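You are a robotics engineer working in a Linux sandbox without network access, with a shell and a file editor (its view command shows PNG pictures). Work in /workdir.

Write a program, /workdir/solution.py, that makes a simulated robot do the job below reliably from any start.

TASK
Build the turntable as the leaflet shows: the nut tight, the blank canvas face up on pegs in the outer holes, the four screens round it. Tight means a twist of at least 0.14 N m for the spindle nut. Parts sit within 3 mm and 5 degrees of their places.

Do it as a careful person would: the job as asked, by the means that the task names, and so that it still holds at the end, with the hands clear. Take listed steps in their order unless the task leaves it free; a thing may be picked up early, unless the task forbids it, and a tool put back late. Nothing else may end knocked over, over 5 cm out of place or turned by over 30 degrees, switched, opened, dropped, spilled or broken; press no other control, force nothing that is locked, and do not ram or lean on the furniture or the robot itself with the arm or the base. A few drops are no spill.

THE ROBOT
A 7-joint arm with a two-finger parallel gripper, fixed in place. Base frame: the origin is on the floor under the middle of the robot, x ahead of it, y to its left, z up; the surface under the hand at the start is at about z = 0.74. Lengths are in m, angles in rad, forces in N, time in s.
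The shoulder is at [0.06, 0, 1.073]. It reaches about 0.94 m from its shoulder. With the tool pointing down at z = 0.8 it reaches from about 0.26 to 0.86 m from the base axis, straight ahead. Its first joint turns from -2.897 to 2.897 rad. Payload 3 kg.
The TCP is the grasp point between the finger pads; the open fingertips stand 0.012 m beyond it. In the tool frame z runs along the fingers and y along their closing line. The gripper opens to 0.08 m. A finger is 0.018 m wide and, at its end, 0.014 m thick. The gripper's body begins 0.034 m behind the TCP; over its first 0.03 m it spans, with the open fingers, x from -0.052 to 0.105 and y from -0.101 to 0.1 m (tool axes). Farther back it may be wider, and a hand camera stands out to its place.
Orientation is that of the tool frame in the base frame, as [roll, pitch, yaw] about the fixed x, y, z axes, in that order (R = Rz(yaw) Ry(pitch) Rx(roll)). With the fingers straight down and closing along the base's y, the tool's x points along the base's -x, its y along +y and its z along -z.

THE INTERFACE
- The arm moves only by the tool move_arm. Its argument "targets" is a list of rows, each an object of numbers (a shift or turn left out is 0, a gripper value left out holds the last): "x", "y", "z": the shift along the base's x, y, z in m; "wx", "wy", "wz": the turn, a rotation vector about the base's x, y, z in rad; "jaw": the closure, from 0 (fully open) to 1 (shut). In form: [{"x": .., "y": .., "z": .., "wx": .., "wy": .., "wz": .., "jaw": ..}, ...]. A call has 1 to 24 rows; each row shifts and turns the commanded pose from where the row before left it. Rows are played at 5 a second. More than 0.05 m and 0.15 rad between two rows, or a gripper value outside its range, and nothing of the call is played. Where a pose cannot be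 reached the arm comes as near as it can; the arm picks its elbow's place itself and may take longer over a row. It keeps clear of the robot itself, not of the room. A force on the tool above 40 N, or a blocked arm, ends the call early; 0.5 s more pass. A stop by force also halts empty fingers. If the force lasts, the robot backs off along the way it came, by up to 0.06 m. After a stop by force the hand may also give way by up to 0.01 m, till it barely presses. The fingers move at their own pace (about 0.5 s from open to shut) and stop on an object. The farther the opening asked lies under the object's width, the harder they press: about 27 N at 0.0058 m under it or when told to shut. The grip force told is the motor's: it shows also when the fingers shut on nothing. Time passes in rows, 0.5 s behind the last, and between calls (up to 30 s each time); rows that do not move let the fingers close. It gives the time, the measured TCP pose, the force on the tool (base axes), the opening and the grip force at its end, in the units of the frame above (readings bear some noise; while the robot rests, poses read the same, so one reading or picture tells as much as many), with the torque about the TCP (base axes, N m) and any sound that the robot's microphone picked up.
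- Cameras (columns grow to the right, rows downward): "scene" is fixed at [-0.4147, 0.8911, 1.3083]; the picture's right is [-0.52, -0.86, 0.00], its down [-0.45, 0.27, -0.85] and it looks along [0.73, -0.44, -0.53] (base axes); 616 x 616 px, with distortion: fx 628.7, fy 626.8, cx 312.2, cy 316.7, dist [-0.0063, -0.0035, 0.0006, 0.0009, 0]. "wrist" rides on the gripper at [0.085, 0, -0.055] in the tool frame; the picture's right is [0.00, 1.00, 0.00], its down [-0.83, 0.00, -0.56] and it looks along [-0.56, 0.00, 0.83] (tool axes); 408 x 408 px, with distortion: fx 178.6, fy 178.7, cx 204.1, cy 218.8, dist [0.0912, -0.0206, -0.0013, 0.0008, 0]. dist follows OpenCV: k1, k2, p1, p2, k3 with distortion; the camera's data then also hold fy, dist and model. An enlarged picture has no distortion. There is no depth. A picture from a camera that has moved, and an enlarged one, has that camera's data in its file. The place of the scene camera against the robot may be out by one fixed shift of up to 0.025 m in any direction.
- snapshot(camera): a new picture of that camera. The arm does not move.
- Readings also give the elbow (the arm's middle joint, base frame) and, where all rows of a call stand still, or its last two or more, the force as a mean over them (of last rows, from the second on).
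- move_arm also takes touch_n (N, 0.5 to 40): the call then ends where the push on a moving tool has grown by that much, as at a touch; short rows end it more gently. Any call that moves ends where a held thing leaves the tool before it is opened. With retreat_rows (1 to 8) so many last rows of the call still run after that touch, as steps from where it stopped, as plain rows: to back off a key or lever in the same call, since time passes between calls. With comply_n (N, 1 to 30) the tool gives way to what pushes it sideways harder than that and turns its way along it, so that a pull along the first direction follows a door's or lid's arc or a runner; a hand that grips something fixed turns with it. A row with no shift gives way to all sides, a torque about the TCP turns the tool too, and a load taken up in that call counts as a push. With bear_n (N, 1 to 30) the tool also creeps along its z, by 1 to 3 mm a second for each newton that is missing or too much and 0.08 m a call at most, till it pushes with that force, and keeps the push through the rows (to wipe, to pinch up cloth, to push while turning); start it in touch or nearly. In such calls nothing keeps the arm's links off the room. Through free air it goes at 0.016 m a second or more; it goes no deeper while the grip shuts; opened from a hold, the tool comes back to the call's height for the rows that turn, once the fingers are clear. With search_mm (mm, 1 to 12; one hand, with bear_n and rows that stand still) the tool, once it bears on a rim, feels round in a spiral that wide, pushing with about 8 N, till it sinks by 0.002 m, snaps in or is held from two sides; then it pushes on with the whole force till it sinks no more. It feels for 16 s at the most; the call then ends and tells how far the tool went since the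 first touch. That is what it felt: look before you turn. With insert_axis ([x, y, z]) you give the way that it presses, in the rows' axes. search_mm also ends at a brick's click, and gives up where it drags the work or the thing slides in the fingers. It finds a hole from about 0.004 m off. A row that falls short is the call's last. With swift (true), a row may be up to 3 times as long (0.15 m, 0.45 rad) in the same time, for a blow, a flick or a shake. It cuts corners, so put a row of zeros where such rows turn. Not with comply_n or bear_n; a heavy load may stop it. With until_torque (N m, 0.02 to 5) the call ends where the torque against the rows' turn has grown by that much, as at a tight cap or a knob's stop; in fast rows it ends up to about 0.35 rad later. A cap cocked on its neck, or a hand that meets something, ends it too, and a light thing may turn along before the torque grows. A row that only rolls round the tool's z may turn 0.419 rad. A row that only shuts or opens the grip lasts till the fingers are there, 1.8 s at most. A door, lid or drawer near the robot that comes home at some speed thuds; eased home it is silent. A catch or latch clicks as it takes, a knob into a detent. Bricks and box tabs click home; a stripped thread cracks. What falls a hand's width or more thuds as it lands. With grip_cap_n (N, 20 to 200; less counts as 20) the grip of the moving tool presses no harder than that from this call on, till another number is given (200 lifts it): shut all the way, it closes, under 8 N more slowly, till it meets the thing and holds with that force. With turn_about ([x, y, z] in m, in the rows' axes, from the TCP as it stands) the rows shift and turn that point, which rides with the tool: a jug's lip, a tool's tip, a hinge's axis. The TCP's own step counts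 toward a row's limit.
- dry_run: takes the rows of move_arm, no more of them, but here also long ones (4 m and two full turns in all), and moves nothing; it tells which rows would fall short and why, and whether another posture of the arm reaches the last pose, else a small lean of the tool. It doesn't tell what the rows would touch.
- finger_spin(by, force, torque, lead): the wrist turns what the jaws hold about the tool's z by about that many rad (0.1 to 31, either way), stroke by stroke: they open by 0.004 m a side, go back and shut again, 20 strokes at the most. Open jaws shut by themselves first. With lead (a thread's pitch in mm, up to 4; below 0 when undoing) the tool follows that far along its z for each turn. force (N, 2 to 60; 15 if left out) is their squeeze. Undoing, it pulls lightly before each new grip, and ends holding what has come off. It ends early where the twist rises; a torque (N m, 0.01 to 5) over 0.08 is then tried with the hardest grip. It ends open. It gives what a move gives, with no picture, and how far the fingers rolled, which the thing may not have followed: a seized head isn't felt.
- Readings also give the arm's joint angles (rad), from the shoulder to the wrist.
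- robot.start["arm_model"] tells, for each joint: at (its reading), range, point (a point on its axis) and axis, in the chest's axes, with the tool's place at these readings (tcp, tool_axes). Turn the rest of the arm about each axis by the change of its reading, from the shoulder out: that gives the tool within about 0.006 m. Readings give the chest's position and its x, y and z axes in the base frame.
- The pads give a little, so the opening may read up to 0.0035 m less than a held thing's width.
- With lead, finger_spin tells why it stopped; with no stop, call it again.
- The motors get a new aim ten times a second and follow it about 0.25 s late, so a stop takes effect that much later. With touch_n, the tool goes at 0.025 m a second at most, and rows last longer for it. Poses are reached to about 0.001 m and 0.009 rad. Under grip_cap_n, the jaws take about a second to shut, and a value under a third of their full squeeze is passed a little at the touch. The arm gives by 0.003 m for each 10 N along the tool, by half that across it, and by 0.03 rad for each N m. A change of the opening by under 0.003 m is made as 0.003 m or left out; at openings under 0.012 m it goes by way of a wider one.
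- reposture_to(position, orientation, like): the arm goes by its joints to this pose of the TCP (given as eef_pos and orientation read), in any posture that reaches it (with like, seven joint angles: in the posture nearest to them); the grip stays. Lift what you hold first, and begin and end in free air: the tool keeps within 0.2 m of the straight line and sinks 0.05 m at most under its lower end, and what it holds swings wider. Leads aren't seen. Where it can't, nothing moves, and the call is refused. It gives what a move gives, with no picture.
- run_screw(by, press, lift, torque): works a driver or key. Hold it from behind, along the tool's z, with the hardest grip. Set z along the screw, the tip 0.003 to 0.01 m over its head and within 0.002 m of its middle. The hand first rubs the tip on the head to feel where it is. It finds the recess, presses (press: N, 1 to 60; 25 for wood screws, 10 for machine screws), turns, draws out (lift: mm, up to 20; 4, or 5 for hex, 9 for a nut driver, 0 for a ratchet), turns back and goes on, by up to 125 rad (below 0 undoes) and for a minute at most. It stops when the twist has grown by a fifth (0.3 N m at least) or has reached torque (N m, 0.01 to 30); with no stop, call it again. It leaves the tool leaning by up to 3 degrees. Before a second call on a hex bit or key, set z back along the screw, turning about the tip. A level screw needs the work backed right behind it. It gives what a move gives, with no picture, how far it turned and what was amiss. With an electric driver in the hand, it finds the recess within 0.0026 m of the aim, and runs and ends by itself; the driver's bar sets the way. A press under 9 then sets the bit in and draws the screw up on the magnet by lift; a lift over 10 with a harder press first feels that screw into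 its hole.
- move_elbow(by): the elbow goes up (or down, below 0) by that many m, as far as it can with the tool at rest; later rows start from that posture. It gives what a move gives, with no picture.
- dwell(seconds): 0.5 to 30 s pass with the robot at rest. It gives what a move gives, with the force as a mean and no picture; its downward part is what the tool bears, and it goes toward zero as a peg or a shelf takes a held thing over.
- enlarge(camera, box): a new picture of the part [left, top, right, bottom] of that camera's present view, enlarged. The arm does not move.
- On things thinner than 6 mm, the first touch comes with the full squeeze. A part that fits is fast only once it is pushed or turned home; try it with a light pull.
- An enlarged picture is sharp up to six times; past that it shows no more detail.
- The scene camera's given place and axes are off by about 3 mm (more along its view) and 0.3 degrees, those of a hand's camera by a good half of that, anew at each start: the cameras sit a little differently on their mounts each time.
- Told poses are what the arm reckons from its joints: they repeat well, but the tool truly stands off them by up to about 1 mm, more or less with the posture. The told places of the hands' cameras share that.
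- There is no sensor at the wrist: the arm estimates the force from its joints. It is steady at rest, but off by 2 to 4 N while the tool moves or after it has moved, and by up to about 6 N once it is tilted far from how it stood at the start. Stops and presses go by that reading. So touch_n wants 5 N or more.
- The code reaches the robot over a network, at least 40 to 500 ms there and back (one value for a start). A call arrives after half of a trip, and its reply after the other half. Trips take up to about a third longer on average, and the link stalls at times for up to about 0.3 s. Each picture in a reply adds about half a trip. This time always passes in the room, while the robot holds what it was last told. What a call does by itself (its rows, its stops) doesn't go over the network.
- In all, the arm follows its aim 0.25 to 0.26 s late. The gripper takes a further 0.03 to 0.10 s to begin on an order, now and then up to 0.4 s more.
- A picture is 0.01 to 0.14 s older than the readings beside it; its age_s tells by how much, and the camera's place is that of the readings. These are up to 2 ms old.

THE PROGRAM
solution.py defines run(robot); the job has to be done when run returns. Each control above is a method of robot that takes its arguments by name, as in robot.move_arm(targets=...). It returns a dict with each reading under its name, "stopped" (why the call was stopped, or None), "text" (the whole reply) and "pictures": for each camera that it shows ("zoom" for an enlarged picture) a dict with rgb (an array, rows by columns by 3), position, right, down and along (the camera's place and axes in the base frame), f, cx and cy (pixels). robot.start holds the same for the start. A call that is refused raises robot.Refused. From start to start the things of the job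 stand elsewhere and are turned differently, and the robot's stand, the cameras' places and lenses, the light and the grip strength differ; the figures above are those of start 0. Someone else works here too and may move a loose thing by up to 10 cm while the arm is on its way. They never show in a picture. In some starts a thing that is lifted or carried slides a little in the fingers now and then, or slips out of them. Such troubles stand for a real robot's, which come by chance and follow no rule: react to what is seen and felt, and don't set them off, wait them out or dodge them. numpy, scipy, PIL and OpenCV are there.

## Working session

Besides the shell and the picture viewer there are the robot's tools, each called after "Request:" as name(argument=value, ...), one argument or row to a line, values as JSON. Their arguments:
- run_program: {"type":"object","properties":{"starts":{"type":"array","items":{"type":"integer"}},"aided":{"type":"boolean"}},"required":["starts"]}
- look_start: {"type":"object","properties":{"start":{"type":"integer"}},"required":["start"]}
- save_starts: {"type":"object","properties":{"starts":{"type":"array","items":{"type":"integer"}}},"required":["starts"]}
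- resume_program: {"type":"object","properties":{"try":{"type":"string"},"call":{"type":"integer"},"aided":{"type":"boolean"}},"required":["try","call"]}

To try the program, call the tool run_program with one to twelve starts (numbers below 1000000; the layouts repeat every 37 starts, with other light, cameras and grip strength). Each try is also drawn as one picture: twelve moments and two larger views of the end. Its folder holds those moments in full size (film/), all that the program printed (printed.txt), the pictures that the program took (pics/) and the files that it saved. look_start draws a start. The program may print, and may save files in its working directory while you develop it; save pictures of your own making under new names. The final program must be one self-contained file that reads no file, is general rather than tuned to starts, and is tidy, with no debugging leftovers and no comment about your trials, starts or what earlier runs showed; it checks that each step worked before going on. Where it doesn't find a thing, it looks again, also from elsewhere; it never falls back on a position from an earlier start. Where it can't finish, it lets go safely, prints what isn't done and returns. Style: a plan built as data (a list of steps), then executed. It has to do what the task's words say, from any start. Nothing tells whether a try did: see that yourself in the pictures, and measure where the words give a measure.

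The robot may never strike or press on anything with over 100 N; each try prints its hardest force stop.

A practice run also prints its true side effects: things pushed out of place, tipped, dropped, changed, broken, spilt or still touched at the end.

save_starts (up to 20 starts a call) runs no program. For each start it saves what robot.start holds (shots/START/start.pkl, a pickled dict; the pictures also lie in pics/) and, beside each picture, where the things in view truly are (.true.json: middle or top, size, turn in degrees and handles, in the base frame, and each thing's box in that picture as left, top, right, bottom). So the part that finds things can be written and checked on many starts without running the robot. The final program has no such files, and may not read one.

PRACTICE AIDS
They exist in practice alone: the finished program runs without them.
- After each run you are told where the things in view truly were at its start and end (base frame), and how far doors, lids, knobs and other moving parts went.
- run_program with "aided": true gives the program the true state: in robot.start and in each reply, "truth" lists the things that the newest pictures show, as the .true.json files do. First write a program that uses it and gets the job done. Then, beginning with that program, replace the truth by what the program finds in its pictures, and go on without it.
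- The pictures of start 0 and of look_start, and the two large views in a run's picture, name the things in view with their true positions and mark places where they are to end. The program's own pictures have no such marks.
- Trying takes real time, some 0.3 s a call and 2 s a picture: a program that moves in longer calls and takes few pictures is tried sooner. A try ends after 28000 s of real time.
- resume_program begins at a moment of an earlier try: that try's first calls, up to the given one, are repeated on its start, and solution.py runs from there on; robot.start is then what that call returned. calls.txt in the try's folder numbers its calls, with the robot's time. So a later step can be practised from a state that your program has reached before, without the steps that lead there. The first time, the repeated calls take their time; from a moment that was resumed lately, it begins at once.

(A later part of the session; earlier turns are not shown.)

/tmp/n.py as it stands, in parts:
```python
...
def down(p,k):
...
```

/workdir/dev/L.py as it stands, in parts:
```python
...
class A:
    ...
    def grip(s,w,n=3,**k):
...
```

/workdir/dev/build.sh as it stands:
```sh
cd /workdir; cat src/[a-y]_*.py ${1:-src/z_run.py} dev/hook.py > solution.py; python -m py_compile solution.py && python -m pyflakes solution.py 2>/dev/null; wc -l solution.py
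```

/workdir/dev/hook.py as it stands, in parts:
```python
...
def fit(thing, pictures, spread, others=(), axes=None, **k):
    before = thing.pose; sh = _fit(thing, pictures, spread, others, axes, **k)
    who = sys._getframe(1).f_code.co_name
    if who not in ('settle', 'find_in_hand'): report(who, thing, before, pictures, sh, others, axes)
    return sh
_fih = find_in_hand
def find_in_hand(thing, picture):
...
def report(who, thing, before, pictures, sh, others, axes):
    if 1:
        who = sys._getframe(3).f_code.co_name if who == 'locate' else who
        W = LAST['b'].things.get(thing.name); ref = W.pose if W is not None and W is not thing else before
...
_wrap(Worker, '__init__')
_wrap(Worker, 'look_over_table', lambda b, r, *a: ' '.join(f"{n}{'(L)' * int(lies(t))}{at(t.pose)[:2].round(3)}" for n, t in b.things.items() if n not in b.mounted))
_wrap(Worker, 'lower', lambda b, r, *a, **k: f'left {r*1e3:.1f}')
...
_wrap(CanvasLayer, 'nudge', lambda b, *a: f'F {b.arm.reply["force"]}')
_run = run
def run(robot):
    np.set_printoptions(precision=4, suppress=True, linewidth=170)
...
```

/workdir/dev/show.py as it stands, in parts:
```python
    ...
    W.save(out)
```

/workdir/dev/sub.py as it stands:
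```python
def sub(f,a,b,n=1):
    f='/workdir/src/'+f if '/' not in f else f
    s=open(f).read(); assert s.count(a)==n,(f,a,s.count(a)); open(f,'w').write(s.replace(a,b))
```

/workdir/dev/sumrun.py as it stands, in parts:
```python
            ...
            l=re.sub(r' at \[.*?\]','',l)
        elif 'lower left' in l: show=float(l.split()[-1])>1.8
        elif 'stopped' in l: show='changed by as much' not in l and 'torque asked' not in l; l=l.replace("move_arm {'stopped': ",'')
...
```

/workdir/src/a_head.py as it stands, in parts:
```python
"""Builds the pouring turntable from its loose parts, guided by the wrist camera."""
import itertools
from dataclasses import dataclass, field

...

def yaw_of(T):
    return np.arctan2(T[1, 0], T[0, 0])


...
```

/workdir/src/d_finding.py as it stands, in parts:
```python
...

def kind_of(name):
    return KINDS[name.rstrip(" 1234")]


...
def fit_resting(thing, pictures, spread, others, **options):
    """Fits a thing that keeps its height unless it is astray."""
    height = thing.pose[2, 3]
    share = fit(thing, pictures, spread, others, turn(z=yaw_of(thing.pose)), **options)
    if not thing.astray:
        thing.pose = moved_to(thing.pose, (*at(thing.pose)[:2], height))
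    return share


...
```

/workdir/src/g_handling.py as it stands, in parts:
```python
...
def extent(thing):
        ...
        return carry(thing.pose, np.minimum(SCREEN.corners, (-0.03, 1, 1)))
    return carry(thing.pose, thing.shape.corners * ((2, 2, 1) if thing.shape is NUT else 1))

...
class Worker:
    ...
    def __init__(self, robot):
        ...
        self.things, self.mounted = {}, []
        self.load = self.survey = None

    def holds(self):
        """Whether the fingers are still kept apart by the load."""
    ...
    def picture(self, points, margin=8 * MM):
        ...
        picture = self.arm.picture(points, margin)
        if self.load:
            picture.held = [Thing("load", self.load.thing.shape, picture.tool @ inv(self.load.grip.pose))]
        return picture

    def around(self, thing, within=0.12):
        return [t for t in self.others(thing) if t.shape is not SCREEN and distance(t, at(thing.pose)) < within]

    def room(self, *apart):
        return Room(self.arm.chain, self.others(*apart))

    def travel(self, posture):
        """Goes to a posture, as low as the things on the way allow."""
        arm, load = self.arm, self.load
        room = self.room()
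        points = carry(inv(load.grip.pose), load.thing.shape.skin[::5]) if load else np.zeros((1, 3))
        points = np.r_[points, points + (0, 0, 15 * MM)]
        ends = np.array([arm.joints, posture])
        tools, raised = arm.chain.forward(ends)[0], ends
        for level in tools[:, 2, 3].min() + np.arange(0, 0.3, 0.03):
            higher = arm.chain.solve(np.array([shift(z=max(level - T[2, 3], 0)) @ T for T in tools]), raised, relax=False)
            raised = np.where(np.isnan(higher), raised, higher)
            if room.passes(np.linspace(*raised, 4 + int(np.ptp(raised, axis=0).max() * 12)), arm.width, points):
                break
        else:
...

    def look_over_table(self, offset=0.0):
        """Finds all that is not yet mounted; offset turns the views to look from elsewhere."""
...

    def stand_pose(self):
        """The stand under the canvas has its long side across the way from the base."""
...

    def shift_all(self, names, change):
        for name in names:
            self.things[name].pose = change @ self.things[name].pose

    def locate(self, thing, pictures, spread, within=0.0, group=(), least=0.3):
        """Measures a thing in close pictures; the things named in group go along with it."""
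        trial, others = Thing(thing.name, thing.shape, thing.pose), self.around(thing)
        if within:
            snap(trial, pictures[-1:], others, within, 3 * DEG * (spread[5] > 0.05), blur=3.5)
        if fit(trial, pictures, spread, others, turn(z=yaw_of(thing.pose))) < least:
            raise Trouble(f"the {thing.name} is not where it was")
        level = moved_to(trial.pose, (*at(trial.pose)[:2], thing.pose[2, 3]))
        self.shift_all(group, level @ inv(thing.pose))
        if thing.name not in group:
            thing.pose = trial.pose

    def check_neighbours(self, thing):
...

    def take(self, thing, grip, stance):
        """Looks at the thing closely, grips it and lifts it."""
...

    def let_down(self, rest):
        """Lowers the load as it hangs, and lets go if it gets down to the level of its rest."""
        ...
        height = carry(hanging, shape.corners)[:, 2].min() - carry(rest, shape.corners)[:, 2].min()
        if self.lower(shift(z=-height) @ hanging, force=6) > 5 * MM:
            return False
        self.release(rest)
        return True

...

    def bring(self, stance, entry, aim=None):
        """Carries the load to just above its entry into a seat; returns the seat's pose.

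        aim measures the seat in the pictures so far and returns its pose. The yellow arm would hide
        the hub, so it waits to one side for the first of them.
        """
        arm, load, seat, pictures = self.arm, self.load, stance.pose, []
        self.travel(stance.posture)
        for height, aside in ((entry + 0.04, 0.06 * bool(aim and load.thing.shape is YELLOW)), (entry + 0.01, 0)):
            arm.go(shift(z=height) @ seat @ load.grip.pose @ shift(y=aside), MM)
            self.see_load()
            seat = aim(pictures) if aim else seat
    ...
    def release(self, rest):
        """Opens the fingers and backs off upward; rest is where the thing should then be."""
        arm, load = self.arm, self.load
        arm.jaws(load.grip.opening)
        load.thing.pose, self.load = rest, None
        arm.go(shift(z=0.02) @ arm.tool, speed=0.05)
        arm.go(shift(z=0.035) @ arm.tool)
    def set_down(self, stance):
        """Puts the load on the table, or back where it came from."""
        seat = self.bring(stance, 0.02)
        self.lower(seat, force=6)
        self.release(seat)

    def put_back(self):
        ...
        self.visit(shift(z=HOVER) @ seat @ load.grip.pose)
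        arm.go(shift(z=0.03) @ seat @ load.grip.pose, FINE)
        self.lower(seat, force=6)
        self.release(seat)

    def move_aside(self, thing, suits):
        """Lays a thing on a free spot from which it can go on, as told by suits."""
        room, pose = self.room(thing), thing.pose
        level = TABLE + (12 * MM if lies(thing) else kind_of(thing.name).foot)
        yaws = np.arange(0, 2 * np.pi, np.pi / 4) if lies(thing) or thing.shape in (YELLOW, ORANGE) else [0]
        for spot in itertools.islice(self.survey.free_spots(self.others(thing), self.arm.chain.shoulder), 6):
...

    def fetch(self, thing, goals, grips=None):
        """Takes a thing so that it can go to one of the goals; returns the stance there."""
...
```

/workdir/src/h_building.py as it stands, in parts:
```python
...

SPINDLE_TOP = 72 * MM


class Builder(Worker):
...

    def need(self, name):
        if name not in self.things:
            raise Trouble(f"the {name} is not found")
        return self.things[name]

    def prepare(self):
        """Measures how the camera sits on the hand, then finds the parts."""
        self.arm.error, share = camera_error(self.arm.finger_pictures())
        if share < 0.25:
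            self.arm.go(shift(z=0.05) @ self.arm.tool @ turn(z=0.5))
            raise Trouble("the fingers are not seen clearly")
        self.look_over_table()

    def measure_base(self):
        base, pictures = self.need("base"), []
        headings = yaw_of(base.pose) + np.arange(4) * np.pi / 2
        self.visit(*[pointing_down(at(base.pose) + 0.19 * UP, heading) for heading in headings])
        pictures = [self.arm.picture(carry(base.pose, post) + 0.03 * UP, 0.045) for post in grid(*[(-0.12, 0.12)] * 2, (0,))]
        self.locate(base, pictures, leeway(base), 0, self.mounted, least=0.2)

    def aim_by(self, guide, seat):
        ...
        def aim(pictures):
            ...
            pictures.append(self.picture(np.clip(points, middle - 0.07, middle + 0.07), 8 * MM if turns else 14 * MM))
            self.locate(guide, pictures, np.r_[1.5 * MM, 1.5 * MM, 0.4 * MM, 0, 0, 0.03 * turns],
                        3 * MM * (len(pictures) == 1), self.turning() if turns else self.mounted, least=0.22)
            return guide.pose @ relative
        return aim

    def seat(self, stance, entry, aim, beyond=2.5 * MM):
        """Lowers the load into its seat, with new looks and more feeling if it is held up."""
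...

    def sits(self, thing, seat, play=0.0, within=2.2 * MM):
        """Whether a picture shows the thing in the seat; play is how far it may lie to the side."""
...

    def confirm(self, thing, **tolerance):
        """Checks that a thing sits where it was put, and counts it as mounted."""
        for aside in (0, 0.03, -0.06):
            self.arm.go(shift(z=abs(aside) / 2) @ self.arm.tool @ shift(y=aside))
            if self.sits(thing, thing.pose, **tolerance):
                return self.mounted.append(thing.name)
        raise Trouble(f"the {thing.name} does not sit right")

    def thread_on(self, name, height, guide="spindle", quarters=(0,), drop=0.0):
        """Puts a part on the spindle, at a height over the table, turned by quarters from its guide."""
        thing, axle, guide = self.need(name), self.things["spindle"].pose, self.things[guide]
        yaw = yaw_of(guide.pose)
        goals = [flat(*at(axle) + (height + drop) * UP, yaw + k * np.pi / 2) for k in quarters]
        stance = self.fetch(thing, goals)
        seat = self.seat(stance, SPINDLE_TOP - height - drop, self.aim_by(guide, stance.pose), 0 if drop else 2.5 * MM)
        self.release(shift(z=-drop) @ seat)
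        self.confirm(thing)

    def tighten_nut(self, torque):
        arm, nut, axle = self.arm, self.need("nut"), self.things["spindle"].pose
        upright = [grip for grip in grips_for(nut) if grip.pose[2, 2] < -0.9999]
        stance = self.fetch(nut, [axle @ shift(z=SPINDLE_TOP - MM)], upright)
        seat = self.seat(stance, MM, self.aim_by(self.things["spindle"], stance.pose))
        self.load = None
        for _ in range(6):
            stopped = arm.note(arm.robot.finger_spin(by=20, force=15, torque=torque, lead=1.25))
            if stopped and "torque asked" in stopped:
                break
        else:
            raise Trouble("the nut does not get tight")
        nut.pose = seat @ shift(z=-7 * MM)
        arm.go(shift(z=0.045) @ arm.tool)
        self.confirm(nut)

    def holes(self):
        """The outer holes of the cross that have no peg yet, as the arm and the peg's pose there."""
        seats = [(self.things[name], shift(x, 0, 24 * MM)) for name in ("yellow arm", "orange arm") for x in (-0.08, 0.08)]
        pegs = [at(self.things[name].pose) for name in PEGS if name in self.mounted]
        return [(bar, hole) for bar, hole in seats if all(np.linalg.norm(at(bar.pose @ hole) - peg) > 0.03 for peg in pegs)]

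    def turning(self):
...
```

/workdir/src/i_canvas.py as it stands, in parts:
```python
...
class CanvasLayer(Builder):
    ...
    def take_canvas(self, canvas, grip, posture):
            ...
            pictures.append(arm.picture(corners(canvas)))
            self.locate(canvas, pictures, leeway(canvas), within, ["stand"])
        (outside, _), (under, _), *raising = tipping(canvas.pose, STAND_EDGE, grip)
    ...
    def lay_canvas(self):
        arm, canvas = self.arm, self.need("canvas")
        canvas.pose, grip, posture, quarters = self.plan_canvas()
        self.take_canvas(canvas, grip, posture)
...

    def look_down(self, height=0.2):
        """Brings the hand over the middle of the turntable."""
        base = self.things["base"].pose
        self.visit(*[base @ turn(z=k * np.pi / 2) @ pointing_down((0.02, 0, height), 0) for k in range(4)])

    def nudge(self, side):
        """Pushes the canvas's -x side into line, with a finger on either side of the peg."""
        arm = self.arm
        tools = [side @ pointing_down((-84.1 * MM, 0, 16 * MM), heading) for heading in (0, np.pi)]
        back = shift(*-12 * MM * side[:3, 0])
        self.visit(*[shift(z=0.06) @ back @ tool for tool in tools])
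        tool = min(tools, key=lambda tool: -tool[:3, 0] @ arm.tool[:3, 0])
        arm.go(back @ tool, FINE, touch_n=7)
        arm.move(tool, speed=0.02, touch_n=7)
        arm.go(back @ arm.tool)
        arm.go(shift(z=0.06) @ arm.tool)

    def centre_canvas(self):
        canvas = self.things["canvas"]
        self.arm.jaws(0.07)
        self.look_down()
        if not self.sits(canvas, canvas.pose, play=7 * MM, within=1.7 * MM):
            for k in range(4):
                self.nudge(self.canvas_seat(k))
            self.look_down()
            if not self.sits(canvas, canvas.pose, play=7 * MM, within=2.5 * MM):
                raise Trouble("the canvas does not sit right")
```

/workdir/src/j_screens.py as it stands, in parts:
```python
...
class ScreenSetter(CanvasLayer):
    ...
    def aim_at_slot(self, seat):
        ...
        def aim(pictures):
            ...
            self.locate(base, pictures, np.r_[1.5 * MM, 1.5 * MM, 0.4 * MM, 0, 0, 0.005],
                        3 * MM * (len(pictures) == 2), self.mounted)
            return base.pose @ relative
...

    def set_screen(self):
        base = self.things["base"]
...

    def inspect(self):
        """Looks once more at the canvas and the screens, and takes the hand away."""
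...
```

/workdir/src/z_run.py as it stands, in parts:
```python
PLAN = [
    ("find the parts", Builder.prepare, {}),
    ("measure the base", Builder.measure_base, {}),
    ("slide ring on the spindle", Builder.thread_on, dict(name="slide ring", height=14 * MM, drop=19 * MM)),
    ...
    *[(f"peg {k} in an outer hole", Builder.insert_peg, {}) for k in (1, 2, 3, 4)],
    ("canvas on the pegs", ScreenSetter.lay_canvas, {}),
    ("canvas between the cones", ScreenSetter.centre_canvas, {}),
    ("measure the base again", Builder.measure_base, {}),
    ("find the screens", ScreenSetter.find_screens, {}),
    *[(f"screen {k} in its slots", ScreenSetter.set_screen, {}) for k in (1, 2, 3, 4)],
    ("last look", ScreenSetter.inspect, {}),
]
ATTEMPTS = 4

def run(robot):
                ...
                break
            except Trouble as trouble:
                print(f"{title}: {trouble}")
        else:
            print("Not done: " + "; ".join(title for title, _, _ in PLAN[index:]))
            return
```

View /workdir/dev/m.png

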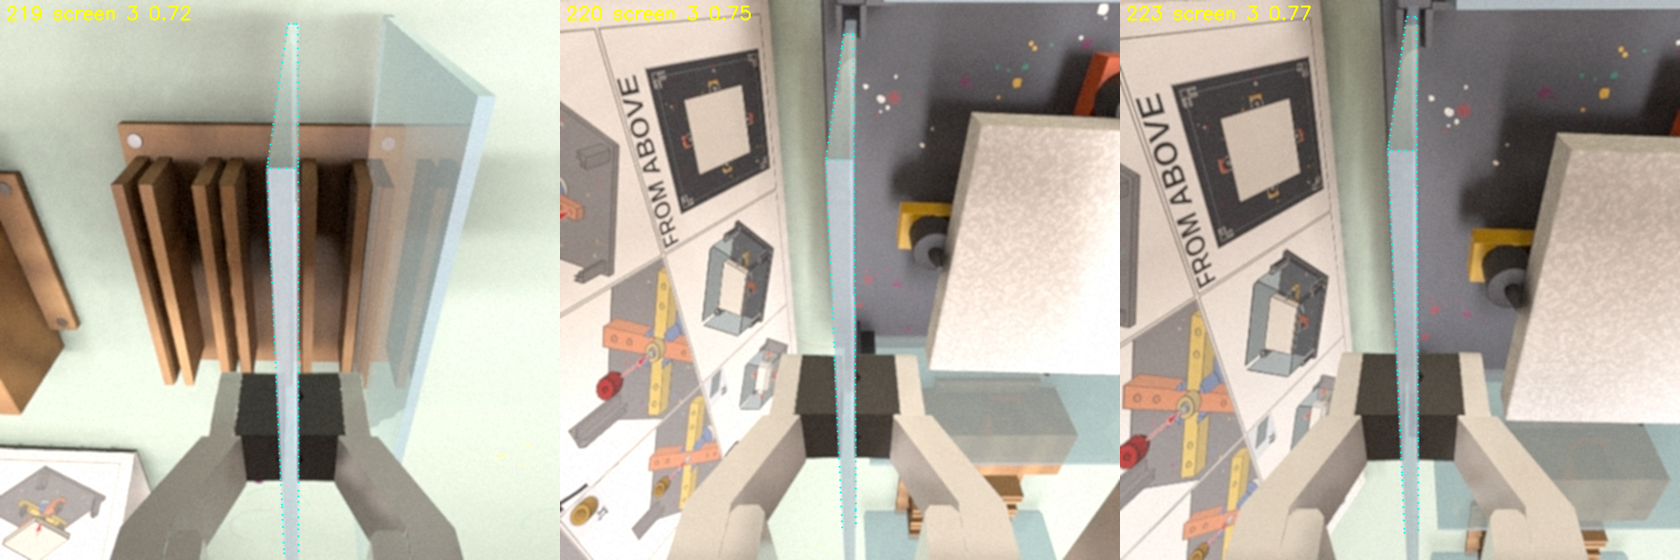

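```bash
cd /workdir && cat > /tmp/ed3.py <<'E'
from sub import sub
G='g_handling.py'
sub(G,'((2, 2, 1) if thing.shape is NUT else 1)','((3.2, 3.2, 1) if thing.shape is NUT else 1)')
sub(G,'''        self.load = self.survey = None
''','''        self.load = self.survey = None
        self.errand = "", []
''')
sub(G,'''    def room(self, *apart):
        return Room(self.arm.chain, self.others(*apart))
''','''    def room(self, *apart):
        return Room(self.arm.chain, self.others(*apart))

    def turning(self):
        return [name for name in self.mounted if name not in ("base", "spindle", "nut", *SCREENS)]

    def group_of(self, thing):
        """The names of the things that go along with a thing."""
        racked = [name for name in SCREENS if name in self.things and name not in self.mounted]
        groups = self.turning(), self.mounted, ["canvas", "stand"]
        return next((group for group in groups if thing.name in group), [thing.name, *racked * (thing.shape is RACK)])

    def shift_all(self, names, change):
        for name in names:
            self.things[name].pose = change @ self.things[name].pose
''')
sub(G,'''    def shift_all(self, names, change):
        for name in names:
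            self.things[name].pose = change @ self.things[name].pose

    def locate(self, thing, pictures, spread, within=0.0, group=(), least=0.3):
        """Measures a thing in close pictures; the things named in group go along with it."""
        trial, others = Thing(thing.name, thing.shape, thing.pose), self.around(thing)
        if within:
            snap(trial, pictures[-1:], others, within, 3 * DEG * (spread[5] > 0.05), blur=3.5)
        if fit(trial, pictures, spread, others, turn(z=yaw_of(thing.pose))) < least:
            raise Trouble(f"the {thing.name} is not where it was")
        level = moved_to(trial.pose, (*at(trial.pose)[:2], thing.pose[2, 3]))
        self.shift_all(group, level @ inv(thing.pose))
        if thing.name not in group:
            thing.pose = trial.pose
''','''    def locate(self, thing, pictures, spread, within=0.0, least=0.3):
        """Measures a thing in close pictures, after a search within so far round it."""
        trial, others = replace(thing), self.around(thing)
        if within:
            snap(trial, pictures[-1:], others, within, 3 * DEG * (spread[5] > 0.05), blur=3.5)
        if fit_resting(trial, pictures, spread, others) < least:
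            raise Trouble(f"the {thing.name} is not where it was")
        self.shift_all(self.group_of(thing), trial.pose @ inv(thing.pose))

    def follow_turn(self, picture, span=42):
        """The cross spins freely: finds how far it has turned since it was last seen, up to span degrees."""
        axle, names, results = self.things["spindle"].pose, self.turning(), []
        steps = np.linspace(-2 * MM, 2 * MM, 7)
        moves = grid(steps, steps, 0, 0, 0, np.linspace(-3, 3, 13) * DEG)
        for angle in np.arange(-span, span + 1, 6) * DEG if "hub" in names else [0]:
            change = axle @ turn(z=angle) @ inv(axle)
            parts = [replace(self.things[name], pose=change @ self.things[name].pose) for name in names]
            scores = sum(scan(part, [picture], moves, axle, parts, 3) for part in parts if part.shape not in (RING, COLLAR))
            if np.any(scores):
                results.append((scores.max() * (0.87 - 0.02 * abs(angle) if angle else 1), angle + moves[scores.argmax(), 5]))
        self.shift_all(names, axle @ turn(z=max(results, default=(0, 0))[1]) @ inv(axle))
''')
sub('a_head.py','from dataclasses import dataclass, field','from dataclasses import dataclass, replace')
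s=open('/workdir/src/'+G).read()
a=s.index('    def look_over_table'); b=s.index('    def stand_pose')
s=s[:a]+'''    def look_down(self, height=0.2):
        """Brings the hand over the middle of the turntable."""
        base = self.things["base"].pose
        self.visit(*[base @ turn(z=k * np.pi / 2) @ pointing_down((0.02, 0, height), 0) for k in range(4)])

    def look_over_table(self, offset=0.0):
        """Finds the base and all that is not yet mounted; offset turns the views to look from elsewhere."""
        pictures, azimuths = [], np.array([95, 52, 9, -34]) * DEG + offset
        for azimuth in azimuths[::1 if self.arm.joints[0] > 0.5 else -1]:
            above = moved_to(flat(0, 0, 0, azimuth), (*self.arm.chain.shoulder[:2], TABLE + 0.455))
            self.visit(pointing_down(carry(above, (0.45, 0, 0)), azimuth))
            pictures += self.arm.tiles()
        self.survey = Survey(pictures)
        self.find_turntable()
        self.find_parts()

    def find_turntable(self):
        base = self.survey.find("base", [])
        if base is None:
            raise Trouble("the base is not found")
        if not self.mounted:
            self.things.update(base=base, spindle=Thing("spindle", SPINDLE, base.pose))
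            self.mounted = ["base", "spindle"]
        before = self.things["base"].pose
        if differ(base.pose, before, np.pi / 2):
            yaw = yaw_of(before) + wrap(yaw_of(base.pose) - yaw_of(before), np.pi / 2)
            self.shift_all(self.mounted, flat(*at(base.pose), yaw) @ inv(before))
        cross = carry(base.pose, box((-70, 70), (-70, 70), (54,)))
        self.follow_turn(max(self.survey.showing(base), key=lambda picture: picture.sees(cross).sum()), 180)

    def find_parts(self):
        """The part of the errand is looked for last, as it may have fallen on the others."""
        before, (wanted, seats) = list(self.things.values()), self.errand
        names = [name for name in ("leaflet", "holder", "rack") if name not in self.things]
        names += [name for name in ("canvas", *PARTS) if name not in self.mounted]
        names.sort(key=lambda name: (family(name) == wanted, list(KINDS).index(family(name))))
        self.things = {name: t for name, t in self.things.items() if name not in names}
        for name in names:
            thing = self.survey.find(name, self.others(), seats if name == names[-1] and family(name) == wanted else ())
            if thing:
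                same = [t for t in before if t.shape is thing.shape and t.astray == thing.astray
                        and not differ(t.pose, thing.pose, kind_of(name).period, 6 * MM)]
                self.things[name] = replace([*same, thing][0], name=name)
        if "canvas" in self.things and "stand" not in self.things:
            self.things["stand"] = Thing("stand", STAND, self.stand_pose())

'''+s[b:]
a=s.index('    def take(self'); b=s.index('    def let_down')
s=s[:a]+'''    def approach(self, thing, grip, stance):
        """Looks at the thing closely, or at the rack for a screen, and brings the open fingers round it."""
        arm, pictures = self.arm, []
        thing.pose, guide = stance.pose, self.things["rack"] if thing.shape is SCREEN else thing
        arm.jaws(grip.opening)
        self.travel(stance.posture)
        self.check_neighbours(thing)
        for height, within in ((HOVER, 8 * MM), (0.045, 2 * MM)):
            arm.go(shift(z=height) @ thing.pose @ grip.pose, 10 * MM)
            pictures.append(arm.picture(extent(guide), 4 * MM + within))
            self.locate(guide, pictures, leeway(guide), within)
        if thing.shape is PEG and lies(thing):
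            turn_cone_right(thing, pictures, self.around(thing))
            if thing.pose[:3, 2] @ stance.pose[:3, 2] < 0:
                raise Trouble("the peg lies the other way round")
        tool = thing.pose @ grip.pose
        if self.room(thing).hand_gaps([tool], grip.width, grip.opening).min() < 0.3 * MM:
            raise Trouble(f"there is no room for the fingers at the {thing.name}")
        arm.go(shift(z=np.ptp(corners(thing)[:, 2]).clip(0.015, 0.03)) @ tool, FINE)
        arm.go(tool, FINE, speed=0.03, touch_n=8)

    def take(self, thing, grip, stance):
        """Grips a thing and lifts it."""
        self.approach(thing, grip, stance)
        arm, slide = self.arm, self.room(thing).way_out(thing)
        arm.jaws(0, grip_cap_n=40)
        if not max(grip.width - 5 * MM, grip.width / 3) < arm.width < grip.width + 2 * MM:
            raise Trouble(f"the fingers did not get the {thing.name}")
        along_pads = untwist(inv(thing.pose @ grip.pose) @ arm.tool) * (1, 0, 1, 0, 1, 0)
        self.load = Load(thing, replace(grip, pose=grip.pose @ twist(along_pads)), thing.pose)
        if slide.any():
            arm.go(shift(*slide + 0.7 * MM * UP) @ arm.tool, MM, speed=0.02, touch_n=10)
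        lifted, rest = shift(z=0.03) @ arm.tool, shift(*slide) @ thing.pose
        arm.move(lifted, speed=0.05)
        if self.see_load() > 7 * MM and self.let_down(rest):
            raise Trouble(f"the {thing.name} slid in the fingers")
        arm.go(lifted, speed=0.05)

'''+s[b:]
open('/workdir/src/'+G,'w').write(s)
sub(G,'''        if self.lower(shift(z=-height) @ hanging, force=6) > 5 * MM:
            return False
        self.release(rest)
''','''        if self.lower(shift(z=-height) @ hanging, force=6) > 7 * MM:
            return False
        self.release(moved_to(rest, (*at(hanging)[:2], rest[2, 3])))
''')
sub(G,'''    def bring(self, stance, entry, aim=None):
        """Carries the load to just above its entry into a seat; returns the seat's pose.

        aim measures the seat in the pictures so far and returns its pose. The yellow arm would hide
        the hub, so it waits to one side for the first of them.
        """''','''    def bring(self, stance, entry, aim=None, aside=0.0):
        """Carries the load to just above its entry into a seat; returns the seat's pose.

        aim measures the seat in the pictures so far and returns its pose. A load that would hide
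        the seat waits so far aside for the first of them.
        """''')
sub(G,'''        for height, aside in ((entry + 0.04, 0.06 * bool(aim and load.thing.shape is YELLOW)), (entry + 0.01, 0)):
            arm.go(shift(z=height) @ seat @ load.grip.pose @ shift(y=aside), MM)
''','''        for height, offset in ((entry + 0.04, aside), (entry + 0.01, 0)):
            arm.go(shift(z=height) @ seat @ load.grip.pose @ shift(y=offset), MM)
''')
sub(G,'''        """Opens the fingers and backs off upward; rest is where the thing should then be."""
        arm, load = self.arm, self.load
        arm.jaws(load.grip.opening)
        load.thing.pose, self.load = rest, None
''','''        """Opens the fingers, at first only just, and backs off upward; rest is where the thing should then be."""
        arm, load = self.arm, self.load
        if load.thing.shape is not SCREEN:
            arm.jaws(load.grip.width + 2.5 * MM)
        arm.jaws(load.grip.opening)
        load.thing.pose, self.load = rest, None
''')
sub(G,'''        """Puts the load on the table, or back where it came from."""
        seat = self.bring(stance, 0.02)
        self.lower(seat, force=6)
''','''        """Puts the load on the table."""
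        seat = self.bring(stance, 0.02)
        self.lower(seat, force=6)
        self.load.thing.astray = False
''')
sub(G,'''        arm.go(shift(z=0.03) @ seat @ load.grip.pose, FINE)
        self.lower(seat, force=6)
        self.release(seat)

    def move_aside(self, thing, suits):
        """Lays a thing on a free spot from which it can go on, as told by suits."""
        room, pose = self.room(thing), thing.pose
        level = TABLE + (12 * MM if lies(thing) else kind_of(thing.name).foot)
''','''        arm.go(shift(z=0.04) @ seat @ load.grip.pose, FINE)
        self.lower(seat, force=6)
        self.release(seat)

    def move_aside(self, thing, suits):
        """Lays a thing on a free spot from which it can go on, as told by suits."""
        room, pose = self.room(thing), turn(z=yaw_of(thing.pose))
        if thing.shape is PEG and lies(thing):
            pose = turn(z=np.arctan2(thing.pose[1, 2], thing.pose[0, 2])) @ LYING
        level = TABLE - carry(pose, thing.shape.corners)[:, 2].min()
''')
sub('d_finding.py','''def kind_of(name):
    return KINDS[name.rstrip(" 1234")]
''','''def family(name):
    return name.rstrip(" 1234")


def kind_of(name):
    return KINDS[family(name)]
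''')
H='h_building.py'
sub(H,'''    def need(self, name):
        if name not in self.things:
            raise Trouble(f"the {name} is not found")
        return self.things[name]
''','''    def need(self, name, seats=()):
        """The part that is to go to one of the seats next."""
        self.errand = family(name), seats
        if name not in self.things:
            raise Trouble(f"the {name} is not found")
        return self.things[name]

    def arrived(self, thing, seats, within=4 * MM):
        """Whether the last look over the table found the part in one of its seats; if so, it is mounted."""
        for seat in seats:
            if not differ(thing.pose, seat, 0, within):
                thing.pose, thing.astray = flat(*at(seat), yaw_of(thing.pose)), False
                self.mounted.append(thing.name)
                return True
        return False
''')
sub(H,'''        base, pictures = self.need("base"), []
''','''        base = self.need("base")
''')
sub(H,'self.locate(base, pictures, leeway(base), 0, self.mounted, least=0.2)','self.locate(base, pictures, leeway(base), least=0.2)')
sub(H,'''            self.locate(guide, pictures, np.r_[1.5 * MM, 1.5 * MM, 0.4 * MM, 0, 0, 0.03 * turns],
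                        3 * MM * (len(pictures) == 1), self.turning() if turns else self.mounted, least=0.22)
''','''            if turns and len(pictures) == 1:
                self.follow_turn(pictures[0])
            self.locate(guide, pictures, np.r_[1.5 * MM, 1.5 * MM, 0.4 * MM, 0, 0, 0.03 * turns],
                        3 * MM * (len(pictures) == 1), least=0.22)
''')
s=open('/workdir/src/'+H).read()
a=s.index('    def seat(self'); b=s.index('    def sits(')
s=s[:a]+'''    def seat(self, stance, entry, aim, aside=0.0, beyond=2.5 * MM, short=2 * MM):
        """Lowers the load till it is at most so short of its seat, with new looks if it is held up."""
        for _ in range(3):
            seat = self.bring(stance, entry, aim, aside)
            left = self.lower(seat, beyond)
            if left > short:
                left = self.lower(seat, beyond, force=12)
            if left < short:
                return seat
            self.arm.go(shift(z=entry + 0.02 - left) @ self.arm.tool, speed=0.04)
        raise Trouble(f"the {self.load.thing.name} does not go home")

'''+s[b:]
s=s[:s.index('    def confirm(')]+'''    def confirm(self, thing, **tolerance):
        """Checks that a thing sits where it was put, from up to three sides, and counts it as mounted."""
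        thing.astray = False
        self.mounted.append(thing.name)
        for aside in (0, 0.03, -0.06):
            self.arm.go(shift(z=abs(aside) / 2) @ self.arm.tool @ shift(y=aside))
            if aside and thing.name in self.turning():
                self.follow_turn(self.picture(corners(thing), 0.04))
            if self.sits(thing, thing.pose, **tolerance):
                return
        self.mounted.remove(thing.name)
        raise Trouble(f"the {thing.name} does not sit right")

    def thread_on(self, name, height, guide="spindle", quarters=(0,), drop=0.0):
        """Puts a part on the spindle, at a height over the table, turned by quarters from its guide.

        It is let go so far above its seat as drop tells, where the spindle stops the hand.
        """
        axle, guide = self.things["spindle"].pose, self.things[guide]
        seats = [flat(*at(axle) + height * UP, yaw_of(guide.pose) + k * np.pi / 2) for k in quarters]
        thing = self.need(name, seats)
        if not self.arrived(thing, seats):
            stance = self.fetch(thing, [shift(z=drop) @ seat for seat in seats])
            aim = self.aim_by(guide, stance.pose)
            seat = self.seat(stance, SPINDLE_TOP - height - drop, aim, ASIDE, 0 if drop else 2.5 * MM)
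            self.release(shift(z=-drop) @ seat)
            self.confirm(thing)

    def tighten_nut(self, torque):
        """Sets the nut on the thread, unless it is there already, and spins it down."""
        arm, spindle = self.arm, self.things["spindle"]
        start, home = (spindle.pose @ shift(z=SPINDLE_TOP - depth * MM) for depth in (1, 8))
        nut = self.need("nut", [start, home])
        upright = [grip for grip in grips_for(nut) if grip.pose[2, 2] < -0.9999]
        if np.linalg.norm(at(nut.pose) - at(start @ shift(z=-3 * MM))) < 8 * MM:
            self.approach(nut, upright[0], self.stance_at([nut.pose], nut, upright[0]))
        else:
            stance = self.fetch(nut, [start], upright if not nut.astray else None)
            self.seat(stance, MM, self.aim_by(spindle, stance.pose), ASIDE)
            self.load = None
        nut.pose = spindle.pose @ shift(z=SPINDLE_TOP - 8 * MM)
        for _ in range(6):
            stopped = arm.note(arm.robot.finger_spin(by=20, force=15, torque=torque, lead=1.25))
            if stopped and "torque asked" in stopped:
                break
        else:
            raise Trouble("the nut does not get tight")
        arm.go(shift(z=0.045) @ arm.tool)
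        self.confirm(nut)

    def holes(self):
        """The outer holes of the cross that have no peg yet, as the arm and the peg's pose in its frame."""
        seats = [(self.things[name], shift(x, 0, 24 * MM)) for name in ("yellow arm", "orange arm") for x in (-0.08, 0.08)]
        pegs = [at(self.things[name].pose) for name in PEGS if name in self.mounted]
        return [(bar, hole) for bar, hole in seats if all(np.linalg.norm(at(bar.pose @ hole) - peg) > 0.03 for peg in pegs)]

    def insert_peg(self):
        """Puts a peg in a free hole: one that lies first, else one that is easy to take."""
        holes = self.holes()
        seats = [bar.pose @ hole for bar, hole in holes]
        pegs = [self.need(name, seats) for name in PEGS if name not in self.mounted]
        if not any(self.arrived(peg, seats) for peg in pegs):
            pegs.sort(key=lambda peg: not lies(peg))
            plans = ((peg, self.room(peg).transfer(peg, seats, self.arm.joints)) for peg in pegs)
            peg = next((peg for peg, plan in plans if plan and plan[1].cost < 4), pegs[0])
            stance = self.fetch(peg, seats)
            self.release(self.seat(stance, 13 * MM, self.aim_by(holes[stance.goal][0], stance.pose), beyond=1.5 * MM))
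            self.confirm(peg)

    def see_cross(self):
        """Looks down on the cross; returns the turn that would bring it square to the base."""
        base = self.things["base"].pose
        self.look_down()
        self.follow_turn(self.picture(carry(base, box((-100, 100), (-100, 100), (40, 90)))))
        return wrap(yaw_of(base) - yaw_of(self.things["yellow arm"].pose), np.pi / 2)

    def square_cross(self):
        """Turns the cross square to the base, with a peg loosely between the fingers."""
        arm, axle = self.arm, self.things["spindle"].pose
        for _ in range(3):
            angle = self.see_cross()
            if abs(angle) < 2.5 * DEG:
                return
            tools = [self.things["yellow arm"].pose @ turn(z=k * np.pi / 2) @ pointing_down((-0.089, 0, 0.026), heading)
                     for k in range(4) for heading in (0, np.pi)]
            arm.jaws(0.04)
            self.visit(*[shift(z=0.07) @ tool for tool in tools])
            tool = min(tools, key=lambda tool: np.linalg.norm(shift(z=0.07) @ tool - arm.tool))
            changes = [axle @ turn(z=share * angle) @ inv(axle) for share in np.linspace(0, 1, 6)[1:]]
            arm.go(tool, MM, touch_n=7)
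            arm.jaws(25.5 * MM)
            arm.move(*[change @ tool for change in changes], speed=0.02, touch_n=10)
            self.shift_all(self.turning(), changes[-1])
            arm.jaws(0.04)
            arm.go(shift(z=0.07) @ arm.tool)
        raise Trouble("the cross does not get square to the base")

    def back_off(self):
        """Takes the hand up from whatever it was at."""
        arm, load = self.arm, self.load
        if load and not self.holds():
            load.thing.pose, self.load = moved_to(load.source, at(arm.tool @ inv(load.grip.pose))), None
        if not self.load:
            arm.jaws(max(arm.width, 0.011) + 4 * MM)
        arm.go(shift(z=0.06) @ arm.tool, speed=0.05)

    def recover(self, attempt):
        """Frees the hand and looks over the table again, each time from elsewhere; a screen stays in the hand."""
        self.back_off()
        if self.load and self.load.thing.shape is not SCREEN:
            self.put_back()
        if self.survey and not self.load:
            self.look_over_table(attempt * 11 * DEG)

    def let_go(self):
        """Leaves the hand empty and clear: the load goes back where it came from, or else down where it is."""
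        for action in (self.back_off, lambda: self.load and self.put_back(), self.set_down_here):
            with contextlib.suppress(Trouble, self.arm.robot.Refused):
                action()

    def set_down_here(self):
        if self.load:
            self.arm.move(moved_to(self.arm.tool, (*at(self.arm.tool)[:2], TABLE + 0.015)), speed=0.03, touch_n=6)
            self.release(self.load.source)
'''
open('/workdir/src/'+H,'w').write(s)
sub(H,'SPINDLE_TOP = 72 * MM\n','SPINDLE_TOP = 72 * MM\nASIDE = 0.06\n')
sub(H,'stance = self.fetch(nut, [start], upright if not nut.astray else None)','stance = self.fetch(nut, [start], upright)')
sub('a_head.py','import itertools\n','import contextlib\nimport itertools\n')
sub(G,'''        if self.load:
            stance = self.room().stance(goals, turns_of(thing), self.load.grip, self.arm.joints)
            if not stance:
                raise Trouble(f"there is no way to bring the {thing.name}")
            return stance
''','''        if self.load:
            return self.stance_at(goals, thing, self.load.grip)
''')
sub(G,'''    def fetch(self''','''    def stance_at(self, goals, thing, grip):
        stance = self.room(thing).stance(goals, turns_of(thing), grip, self.arm.joints)
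        if not stance:
            raise Trouble(f"there is no way for the hand with the {thing.name}")
        return stance

    def fetch(self''')
I='i_canvas.py'
sub(I,'self.locate(canvas, pictures, leeway(canvas), within, ["stand"])','self.locate(canvas, pictures, leeway(canvas), within)')
sub(I,'''        arm, canvas = self.arm, self.need("canvas")
''','''        seats = [self.canvas_seat(0)]
        arm, canvas = self.arm, self.need("canvas", seats)
        if self.arrived(canvas, seats, 8 * MM):
            return
''')
sub(I,'''    def look_down(self, height=0.2):
        """Brings the hand over the middle of the turntable."""
        base = self.things["base"].pose
        self.visit(*[base @ turn(z=k * np.pi / 2) @ pointing_down((0.02, 0, height), 0) for k in range(4)])

''','')
sub(I,'''        self.look_down()
        if not''','''        self.see_cross()
        if not''')
sub(I,'''            self.look_down()
            if not''','''            self.see_cross()
            if not''')
J='j_screens.py'
sub(J,'3 * MM * (len(pictures) == 2), self.mounted)','3 * MM * (len(pictures) == 2))')
s=open('/workdir/src/'+J).read()
a=s.index('    def set_screen'); b=s.index('    def inspect')
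s=s[:a]+'''    def set_screen(self, name):
        """Lowers a screen into free slots; one that left the fingers over its slots is only looked at."""
        base, screen = self.things["base"], self.need(name)
        standing = [at(self.things[other].pose) for other in SCREENS if other in self.mounted]
        seats = [base.pose @ slot for slot in BASE_SLOTS]
        seats = [seat for seat in seats if all(np.linalg.norm(at(seat) - other) > 0.05 for other in standing)]
        home = self.things["rack"].pose @ RACK_SLOTS[SCREENS.index(name)]
        below = min([home, *seats], key=lambda seat: np.linalg.norm((at(seat) - at(screen.pose))[:2]))
        if self.load or below is home:
            screen.pose = home @ shift(np.clip(carry(inv(home), at(screen.pose))[0], -0.02, 0.02))
            stance = self.fetch(screen, seats)
            aim = self.aim_at_slot(stance.pose)
            self.release(self.seat(stance, POST_HEIGHT + 4 * MM, aim, beyond=8 * MM, short=12 * MM))
            self.arm.go(shift(*0.5 * (at(base.pose) - at(screen.pose))[:2], 0.04) @ self.arm.tool)
        else:
            screen.pose = below
            self.look_down(0.25)
        self.confirm(screen, play=2.5 * MM, within=5 * MM)

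'''+s[b:]
open('/workdir/src/'+J,'w').write(s)
Z='z_run.py'
sub(Z,'''    ("canvas on the pegs", ScreenSetter.lay_canvas, {}),
    ("canvas between the cones", ScreenSetter.centre_canvas, {}),
''','''    ("cross square to the base", Builder.square_cross, {}),
    ("canvas on the pegs", CanvasLayer.lay_canvas, {}),
    ("canvas between the cones", CanvasLayer.centre_canvas, {}),
    ("cross still square", Builder.square_cross, {}),
''')
sub(Z,'''    *[(f"screen {k} in its slots", ScreenSetter.set_screen, {}) for k in (1, 2, 3, 4)],''','''    *[(f"{name} in its slots", ScreenSetter.set_screen, dict(name=name)) for name in SCREENS],''')
sub(Z,'ATTEMPTS = 4','ATTEMPTS = 5')
sub(Z,'except Trouble as trouble','except (Trouble, robot.Refused) as trouble')
sub(Z,'''        else:
            print("Not''','''        else:
            builder.let_go()
            print("Not''')
sub('/workdir/dev/hook.py',"who = sys._getframe(1).f_code.co_name\n","who = sys._getframe(1).f_code.co_name\n    if who == 'fit_resting': who = sys._getframe(2).f_code.co_name\n")
sub('/workdir/dev/hook.py',"sys._getframe(3).f_code.co_name if who == 'locate'","sys._getframe(4).f_code.co_name if who == 'locate'")
sub('/workdir/dev/hook.py',"{'(L)' * int(lies(t))}{at(t.pose)[:2].round(3)}","{'(L)' * int(lies(t))}{'(A)' * int(t.astray)}{at(t.pose)[:3 if t.astray else 2].round(3)}")
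sub('/workdir/dev/hook.py',"_run = run\n","""_ft = Worker.follow_turn
def _follow(self, picture, *a):
    y = yaw_of(self.things['hub'].pose) if 'hub' in self.mounted else None; _ft(self, picture, *a)
    if y is not None:
        t = [t['yaw'] for t in picture.truth or [] if t['name'] in ('yellow arm' if 'yellow arm' in self.mounted else 'hub')]; z = yaw_of(self.things['hub'].pose)
        trace(f"follow p{picture.n} by {wrap(z - y) / DEG:.1f} off base {wrap(z - yaw_of(self.things['base'].pose), np.pi / 2) / DEG:.1f} err {wrap(t[0] * DEG - z, np.pi / 2) / DEG if t else 0:.1f}")
Worker.follow_turn = _follow
_run = run
""")
sub('/workdir/dev/sumrun.py',"        elif 'lower left'","        elif ' follow p' in l: show=max(abs(float(x)) for x in re.findall(r'(?:by|base|err) (-?[\\d.]+)',l))>2.4\n        elif 'lower left'")
E
PYTHONPATH=dev python /tmp/ed3.py && sh dev/build.sh
```

```text
1956 solution.py
```

```bash
cd /workdir && cat > /tmp/ed4.py <<'E'
from sub import sub
G,H,Z='g_handling.py','h_building.py','z_run.py'
sub(G,' * DEG if "hub" in names else [0]:',' * DEG:')
sub(G,'''        names = [name for name in ("leaflet", "holder", "rack") if name not in self.things]
''','''        names = [name for name in ("leaflet", "holder") if name not in self.things] + ["rack"] * (SCREENS[0] not in self.things)
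''')
sub(H,'''        pegs = [self.need(name, seats) for name in PEGS if name not in self.mounted]
''','''        loose = sorted(set(PEGS) - set(self.mounted))
        pegs = [self.need(name, seats) for name in [name for name in loose if name in self.things] or loose]
''')
sub(H,'''    def prepare(self):
        """Measures how the camera sits on the hand, then finds the parts."""
        self.arm.error, share = camera_error(self.arm.finger_pictures())
        if share < 0.25:
            self.arm.go(shift(z=0.05) @ self.arm.tool @ turn(z=0.5))
            raise Trouble("the fingers are not seen clearly")
        self.look_over_table()
''','''    def measure_camera(self):
        """Measures how the camera sits on the hand."""
        error, share = camera_error(self.arm.finger_pictures())
        if share < 0.25:
            raise Trouble("the fingers are not seen clearly")
        self.arm.error = error

    def find_all(self):
        if not self.mounted:
            self.look_over_table()
''')
sub(H,'''            load.thing.pose, self.load = moved_to(load.source, at(arm.tool @ inv(load.grip.pose))), None
''','''            load.thing.pose, self.load = beneath(arm.tool @ inv(load.grip.pose), load.source), None
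''')
sub(H,'if self.survey and not self.load:','if not self.load:')
sub(G,'self.release(moved_to(rest, (*at(hanging)[:2], rest[2, 3])))','self.release(beneath(hanging, rest))')
sub('d_finding.py','''    height = thing.pose[2, 3]
    share = fit(thing, pictures, spread, others, turn(z=yaw_of(thing.pose)), **options)
    if not thing.astray:
        thing.pose = moved_to(thing.pose, (*at(thing.pose)[:2], height))
''','''    before = thing.pose
    share = fit(thing, pictures, spread, others, turn(z=yaw_of(before)), **options)
    if not thing.astray:
        thing.pose = moved_to(thing.pose, at(beneath(thing.pose, before)))
''')
sub('a_head.py','''def yaw_of(T):''','''def beneath(T, rest):
    """The pose rest, moved on its level to lie right under T."""
    return moved_to(rest, (T[0, 3], T[1, 3], rest[2, 3]))


def yaw_of(T):''')
sub(Z,'''    ("find the parts", Builder.prepare, {}),
''','''    ("measure the camera", Builder.measure_camera, {}),
    ("find the parts", Builder.find_all, {}),
''')
E
PYTHONPATH=dev python /tmp/ed4.py && sh dev/build.sh && cat dev/t_find.py
```

```text
1966 solution.py
exec(open('dev/V.py').read())
NM={'base':'turntable base','canvas':'blank canvas','nut':'spindle nut','collar':'brass collar','peg':'canvas peg'}
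ims=[]
for s in map(int,sys.argv[1:]):
    P,D=load(f'016_start{s}'); P=[p for p in P if p.tag.startswith('survey')]
    t0=time.time(); S=Survey(P); known=[]; T=truths(s); out=[]
    for name in KINDS:
        n=4 if name=='peg' else 1; f=[]
        for k in range(n):
            t=S.find(name,known)
            if t: f.append(t); known.append(t)
        if name=='peg':
            t=S.find(name,known)
            if t: f.append(t)
        if len(f)<n: out.append(f'{name} MISSING')
        for k,t in enumerate(f):
            if k>=n: out.append(f'(x{t.merit:.2f})'); continue
            c=[x for x in T if x.name==NM.get(name,name)]
            if name=='rack':
                sc=[x for x in T if x.name=='splash screen']; c=[Thing('',RACK,moved_to(sc[0].pose,np.mean([at(x.pose) for x in sc],0)))]
            if not c:
                cv=[x for x in T if x.name=='blank canvas'][0]; ty=0 if abs(wrap(yaw_of(cv.pose),np.pi/2))<.3 else np.pi/4
                out.append(f'{name[:4]} {t.merit:.2f} @{(carry(turn(z=-ty),at(t.pose)-at(cv.pose))[:2]*1e3).round()} {(yaw_of(t.pose)-ty)/DEG:.0f}'); continue
            x=min(c,key=lambda x:np.linalg.norm(at(x.pose)-at(t.pose))); e=np.linalg.norm(at(x.pose)-at(t.pose))*1e3
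            a=abs(wrap(yaw_of(x.pose)-yaw_of(t.pose),KINDS[name].period))/DEG if KINDS[name].period else np.arccos(min(1,abs(x.pose[:3,2]@t.pose[:3,2])))/DEG
            out.append(f'{name[:4]} {t.merit:.2f}'+(f' !!{e:.1f}mm {a:.0f}deg' if e>4.5 or a>3 else ''))
    print(s,f'{time.time()-t0:.0f}s',' | '.join(out))
    pickle.dump([(t.name,t.pose) for t in known],open(f'/tmp/known{s}.pkl','wb'))
```

```bash
cd /workdir && cat > dev/t_stray.py <<'E'
exec(open('dev/V.py').read())
def surveys(D):
    L=D['log']; used={n for f in D['fits'] for n in f['pics']}; out=[]; n=4
    while n+24<=len(L):
        if all(abs(L[k]['f']-L[n]['f'])<.1*L[n]['f'] and k not in used for k in range(n,n+24)) and all(np.allclose(L[n]['tool'],L[k]['tool'],atol=2e-3) for k in range(n,n+6)): out.append(range(n,n+24)); n+=24
        else: n+=1
    return out
if __name__=='__main__':
    D=pickle.load(open('runs/027_start2/log.pkl','rb')); S=surveys(D); print(S)
    w=Worker.__new__(Worker); w.things={}; w.mounted=[]; w.load=None; w.errand='',[]
    for r in S[:3]:
        t0=time.time(); w.survey=Survey([mkpic(D['log'][n]) for n in r]); w.find_turntable(); w.find_parts()
        print(f'{time.time()-t0:.0f}s',' '.join(f"{n}{'(A)'*t.astray}{at(t.pose).round(3)}" for n,t in w.things.items()))
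        w.errand='slide ring',[w.things['base'].pose@shift(z=.014)]
    print(list(itertools.islice(w.survey.free_spots(w.others(),np.array([.06,0,1])),3)))
E
OMP_NUM_THREADS=1 python dev/t_stray.py
```

```text
[range(4, 28), range(35, 59), range(63, 87), range(92, 116)]
7s base[0.459 0.464 0.74 ] spindle[0.459 0.464 0.74 ] canvas[0.285 0.635 0.79 ] leaflet[0.61  0.652 0.74 ] holder[0.758 0.318 0.74 ] rack[0.167 0.753 0.746] yellow arm[0.657 0.224 0.74 ] orange arm[0.679 0.163 0.74 ] hub[0.89  0.176 0.74 ] slide ring[0.517 0.247 0.74 ] nut[0.752 0.041 0.74 ] collar[0.706 0.071 0.74 ] peg 1[0.736 0.135 0.763] peg 2[0.777 0.3   0.772] peg 3[0.738 0.338 0.772] peg 4[0.597 0.259 0.763] stand[0.285 0.635 0.79 ]
8s base[0.459 0.464 0.74 ] spindle[0.459 0.464 0.74 ] leaflet[0.61  0.652 0.74 ] holder[0.758 0.318 0.74 ] stand[0.285 0.635 0.79 ] canvas[0.285 0.635 0.79 ] rack[0.167 0.753 0.746] yellow arm[0.657 0.224 0.74 ] orange arm[0.679 0.163 0.74 ] hub[0.89  0.176 0.74 ] nut[0.752 0.041 0.74 ] collar[0.706 0.071 0.74 ] peg 1[0.736 0.135 0.763] peg 2[0.777 0.3   0.772] peg 3[0.597 0.259 0.763] peg 4[0.738 0.338 0.772] slide ring[0.517 0.247 0.74 ]
8s base[0.459 0.464 0.74 ] spindle[0.459 0.464 0.74 ] leaflet[0.61  0.652 0.74 ] holder[0.758 0.318 0.74 ] stand[0.285 0.635 0.79 ] canvas[0.285 0.635 0.79 ] rack[0.167 0.753 0.746] yellow arm[0.657 0.224 0.74 ] orange arm[0.679 0.163 0.74 ] hub[0.89  0.176 0.74 ] nut[0.752 0.041 0.74 ] collar[0.706 0.071 0.74 ] peg 1[0.738 0.338 0.772] peg 2[0.736 0.135 0.763] peg 3[0.777 0.3   0.772] peg 4[0.597 0.259 0.763] slide ring[0.459 0.464 0.754]
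[array([0.518, 0.223]), array([0.623, 0.331]), array([0.149, 0.574])]
```

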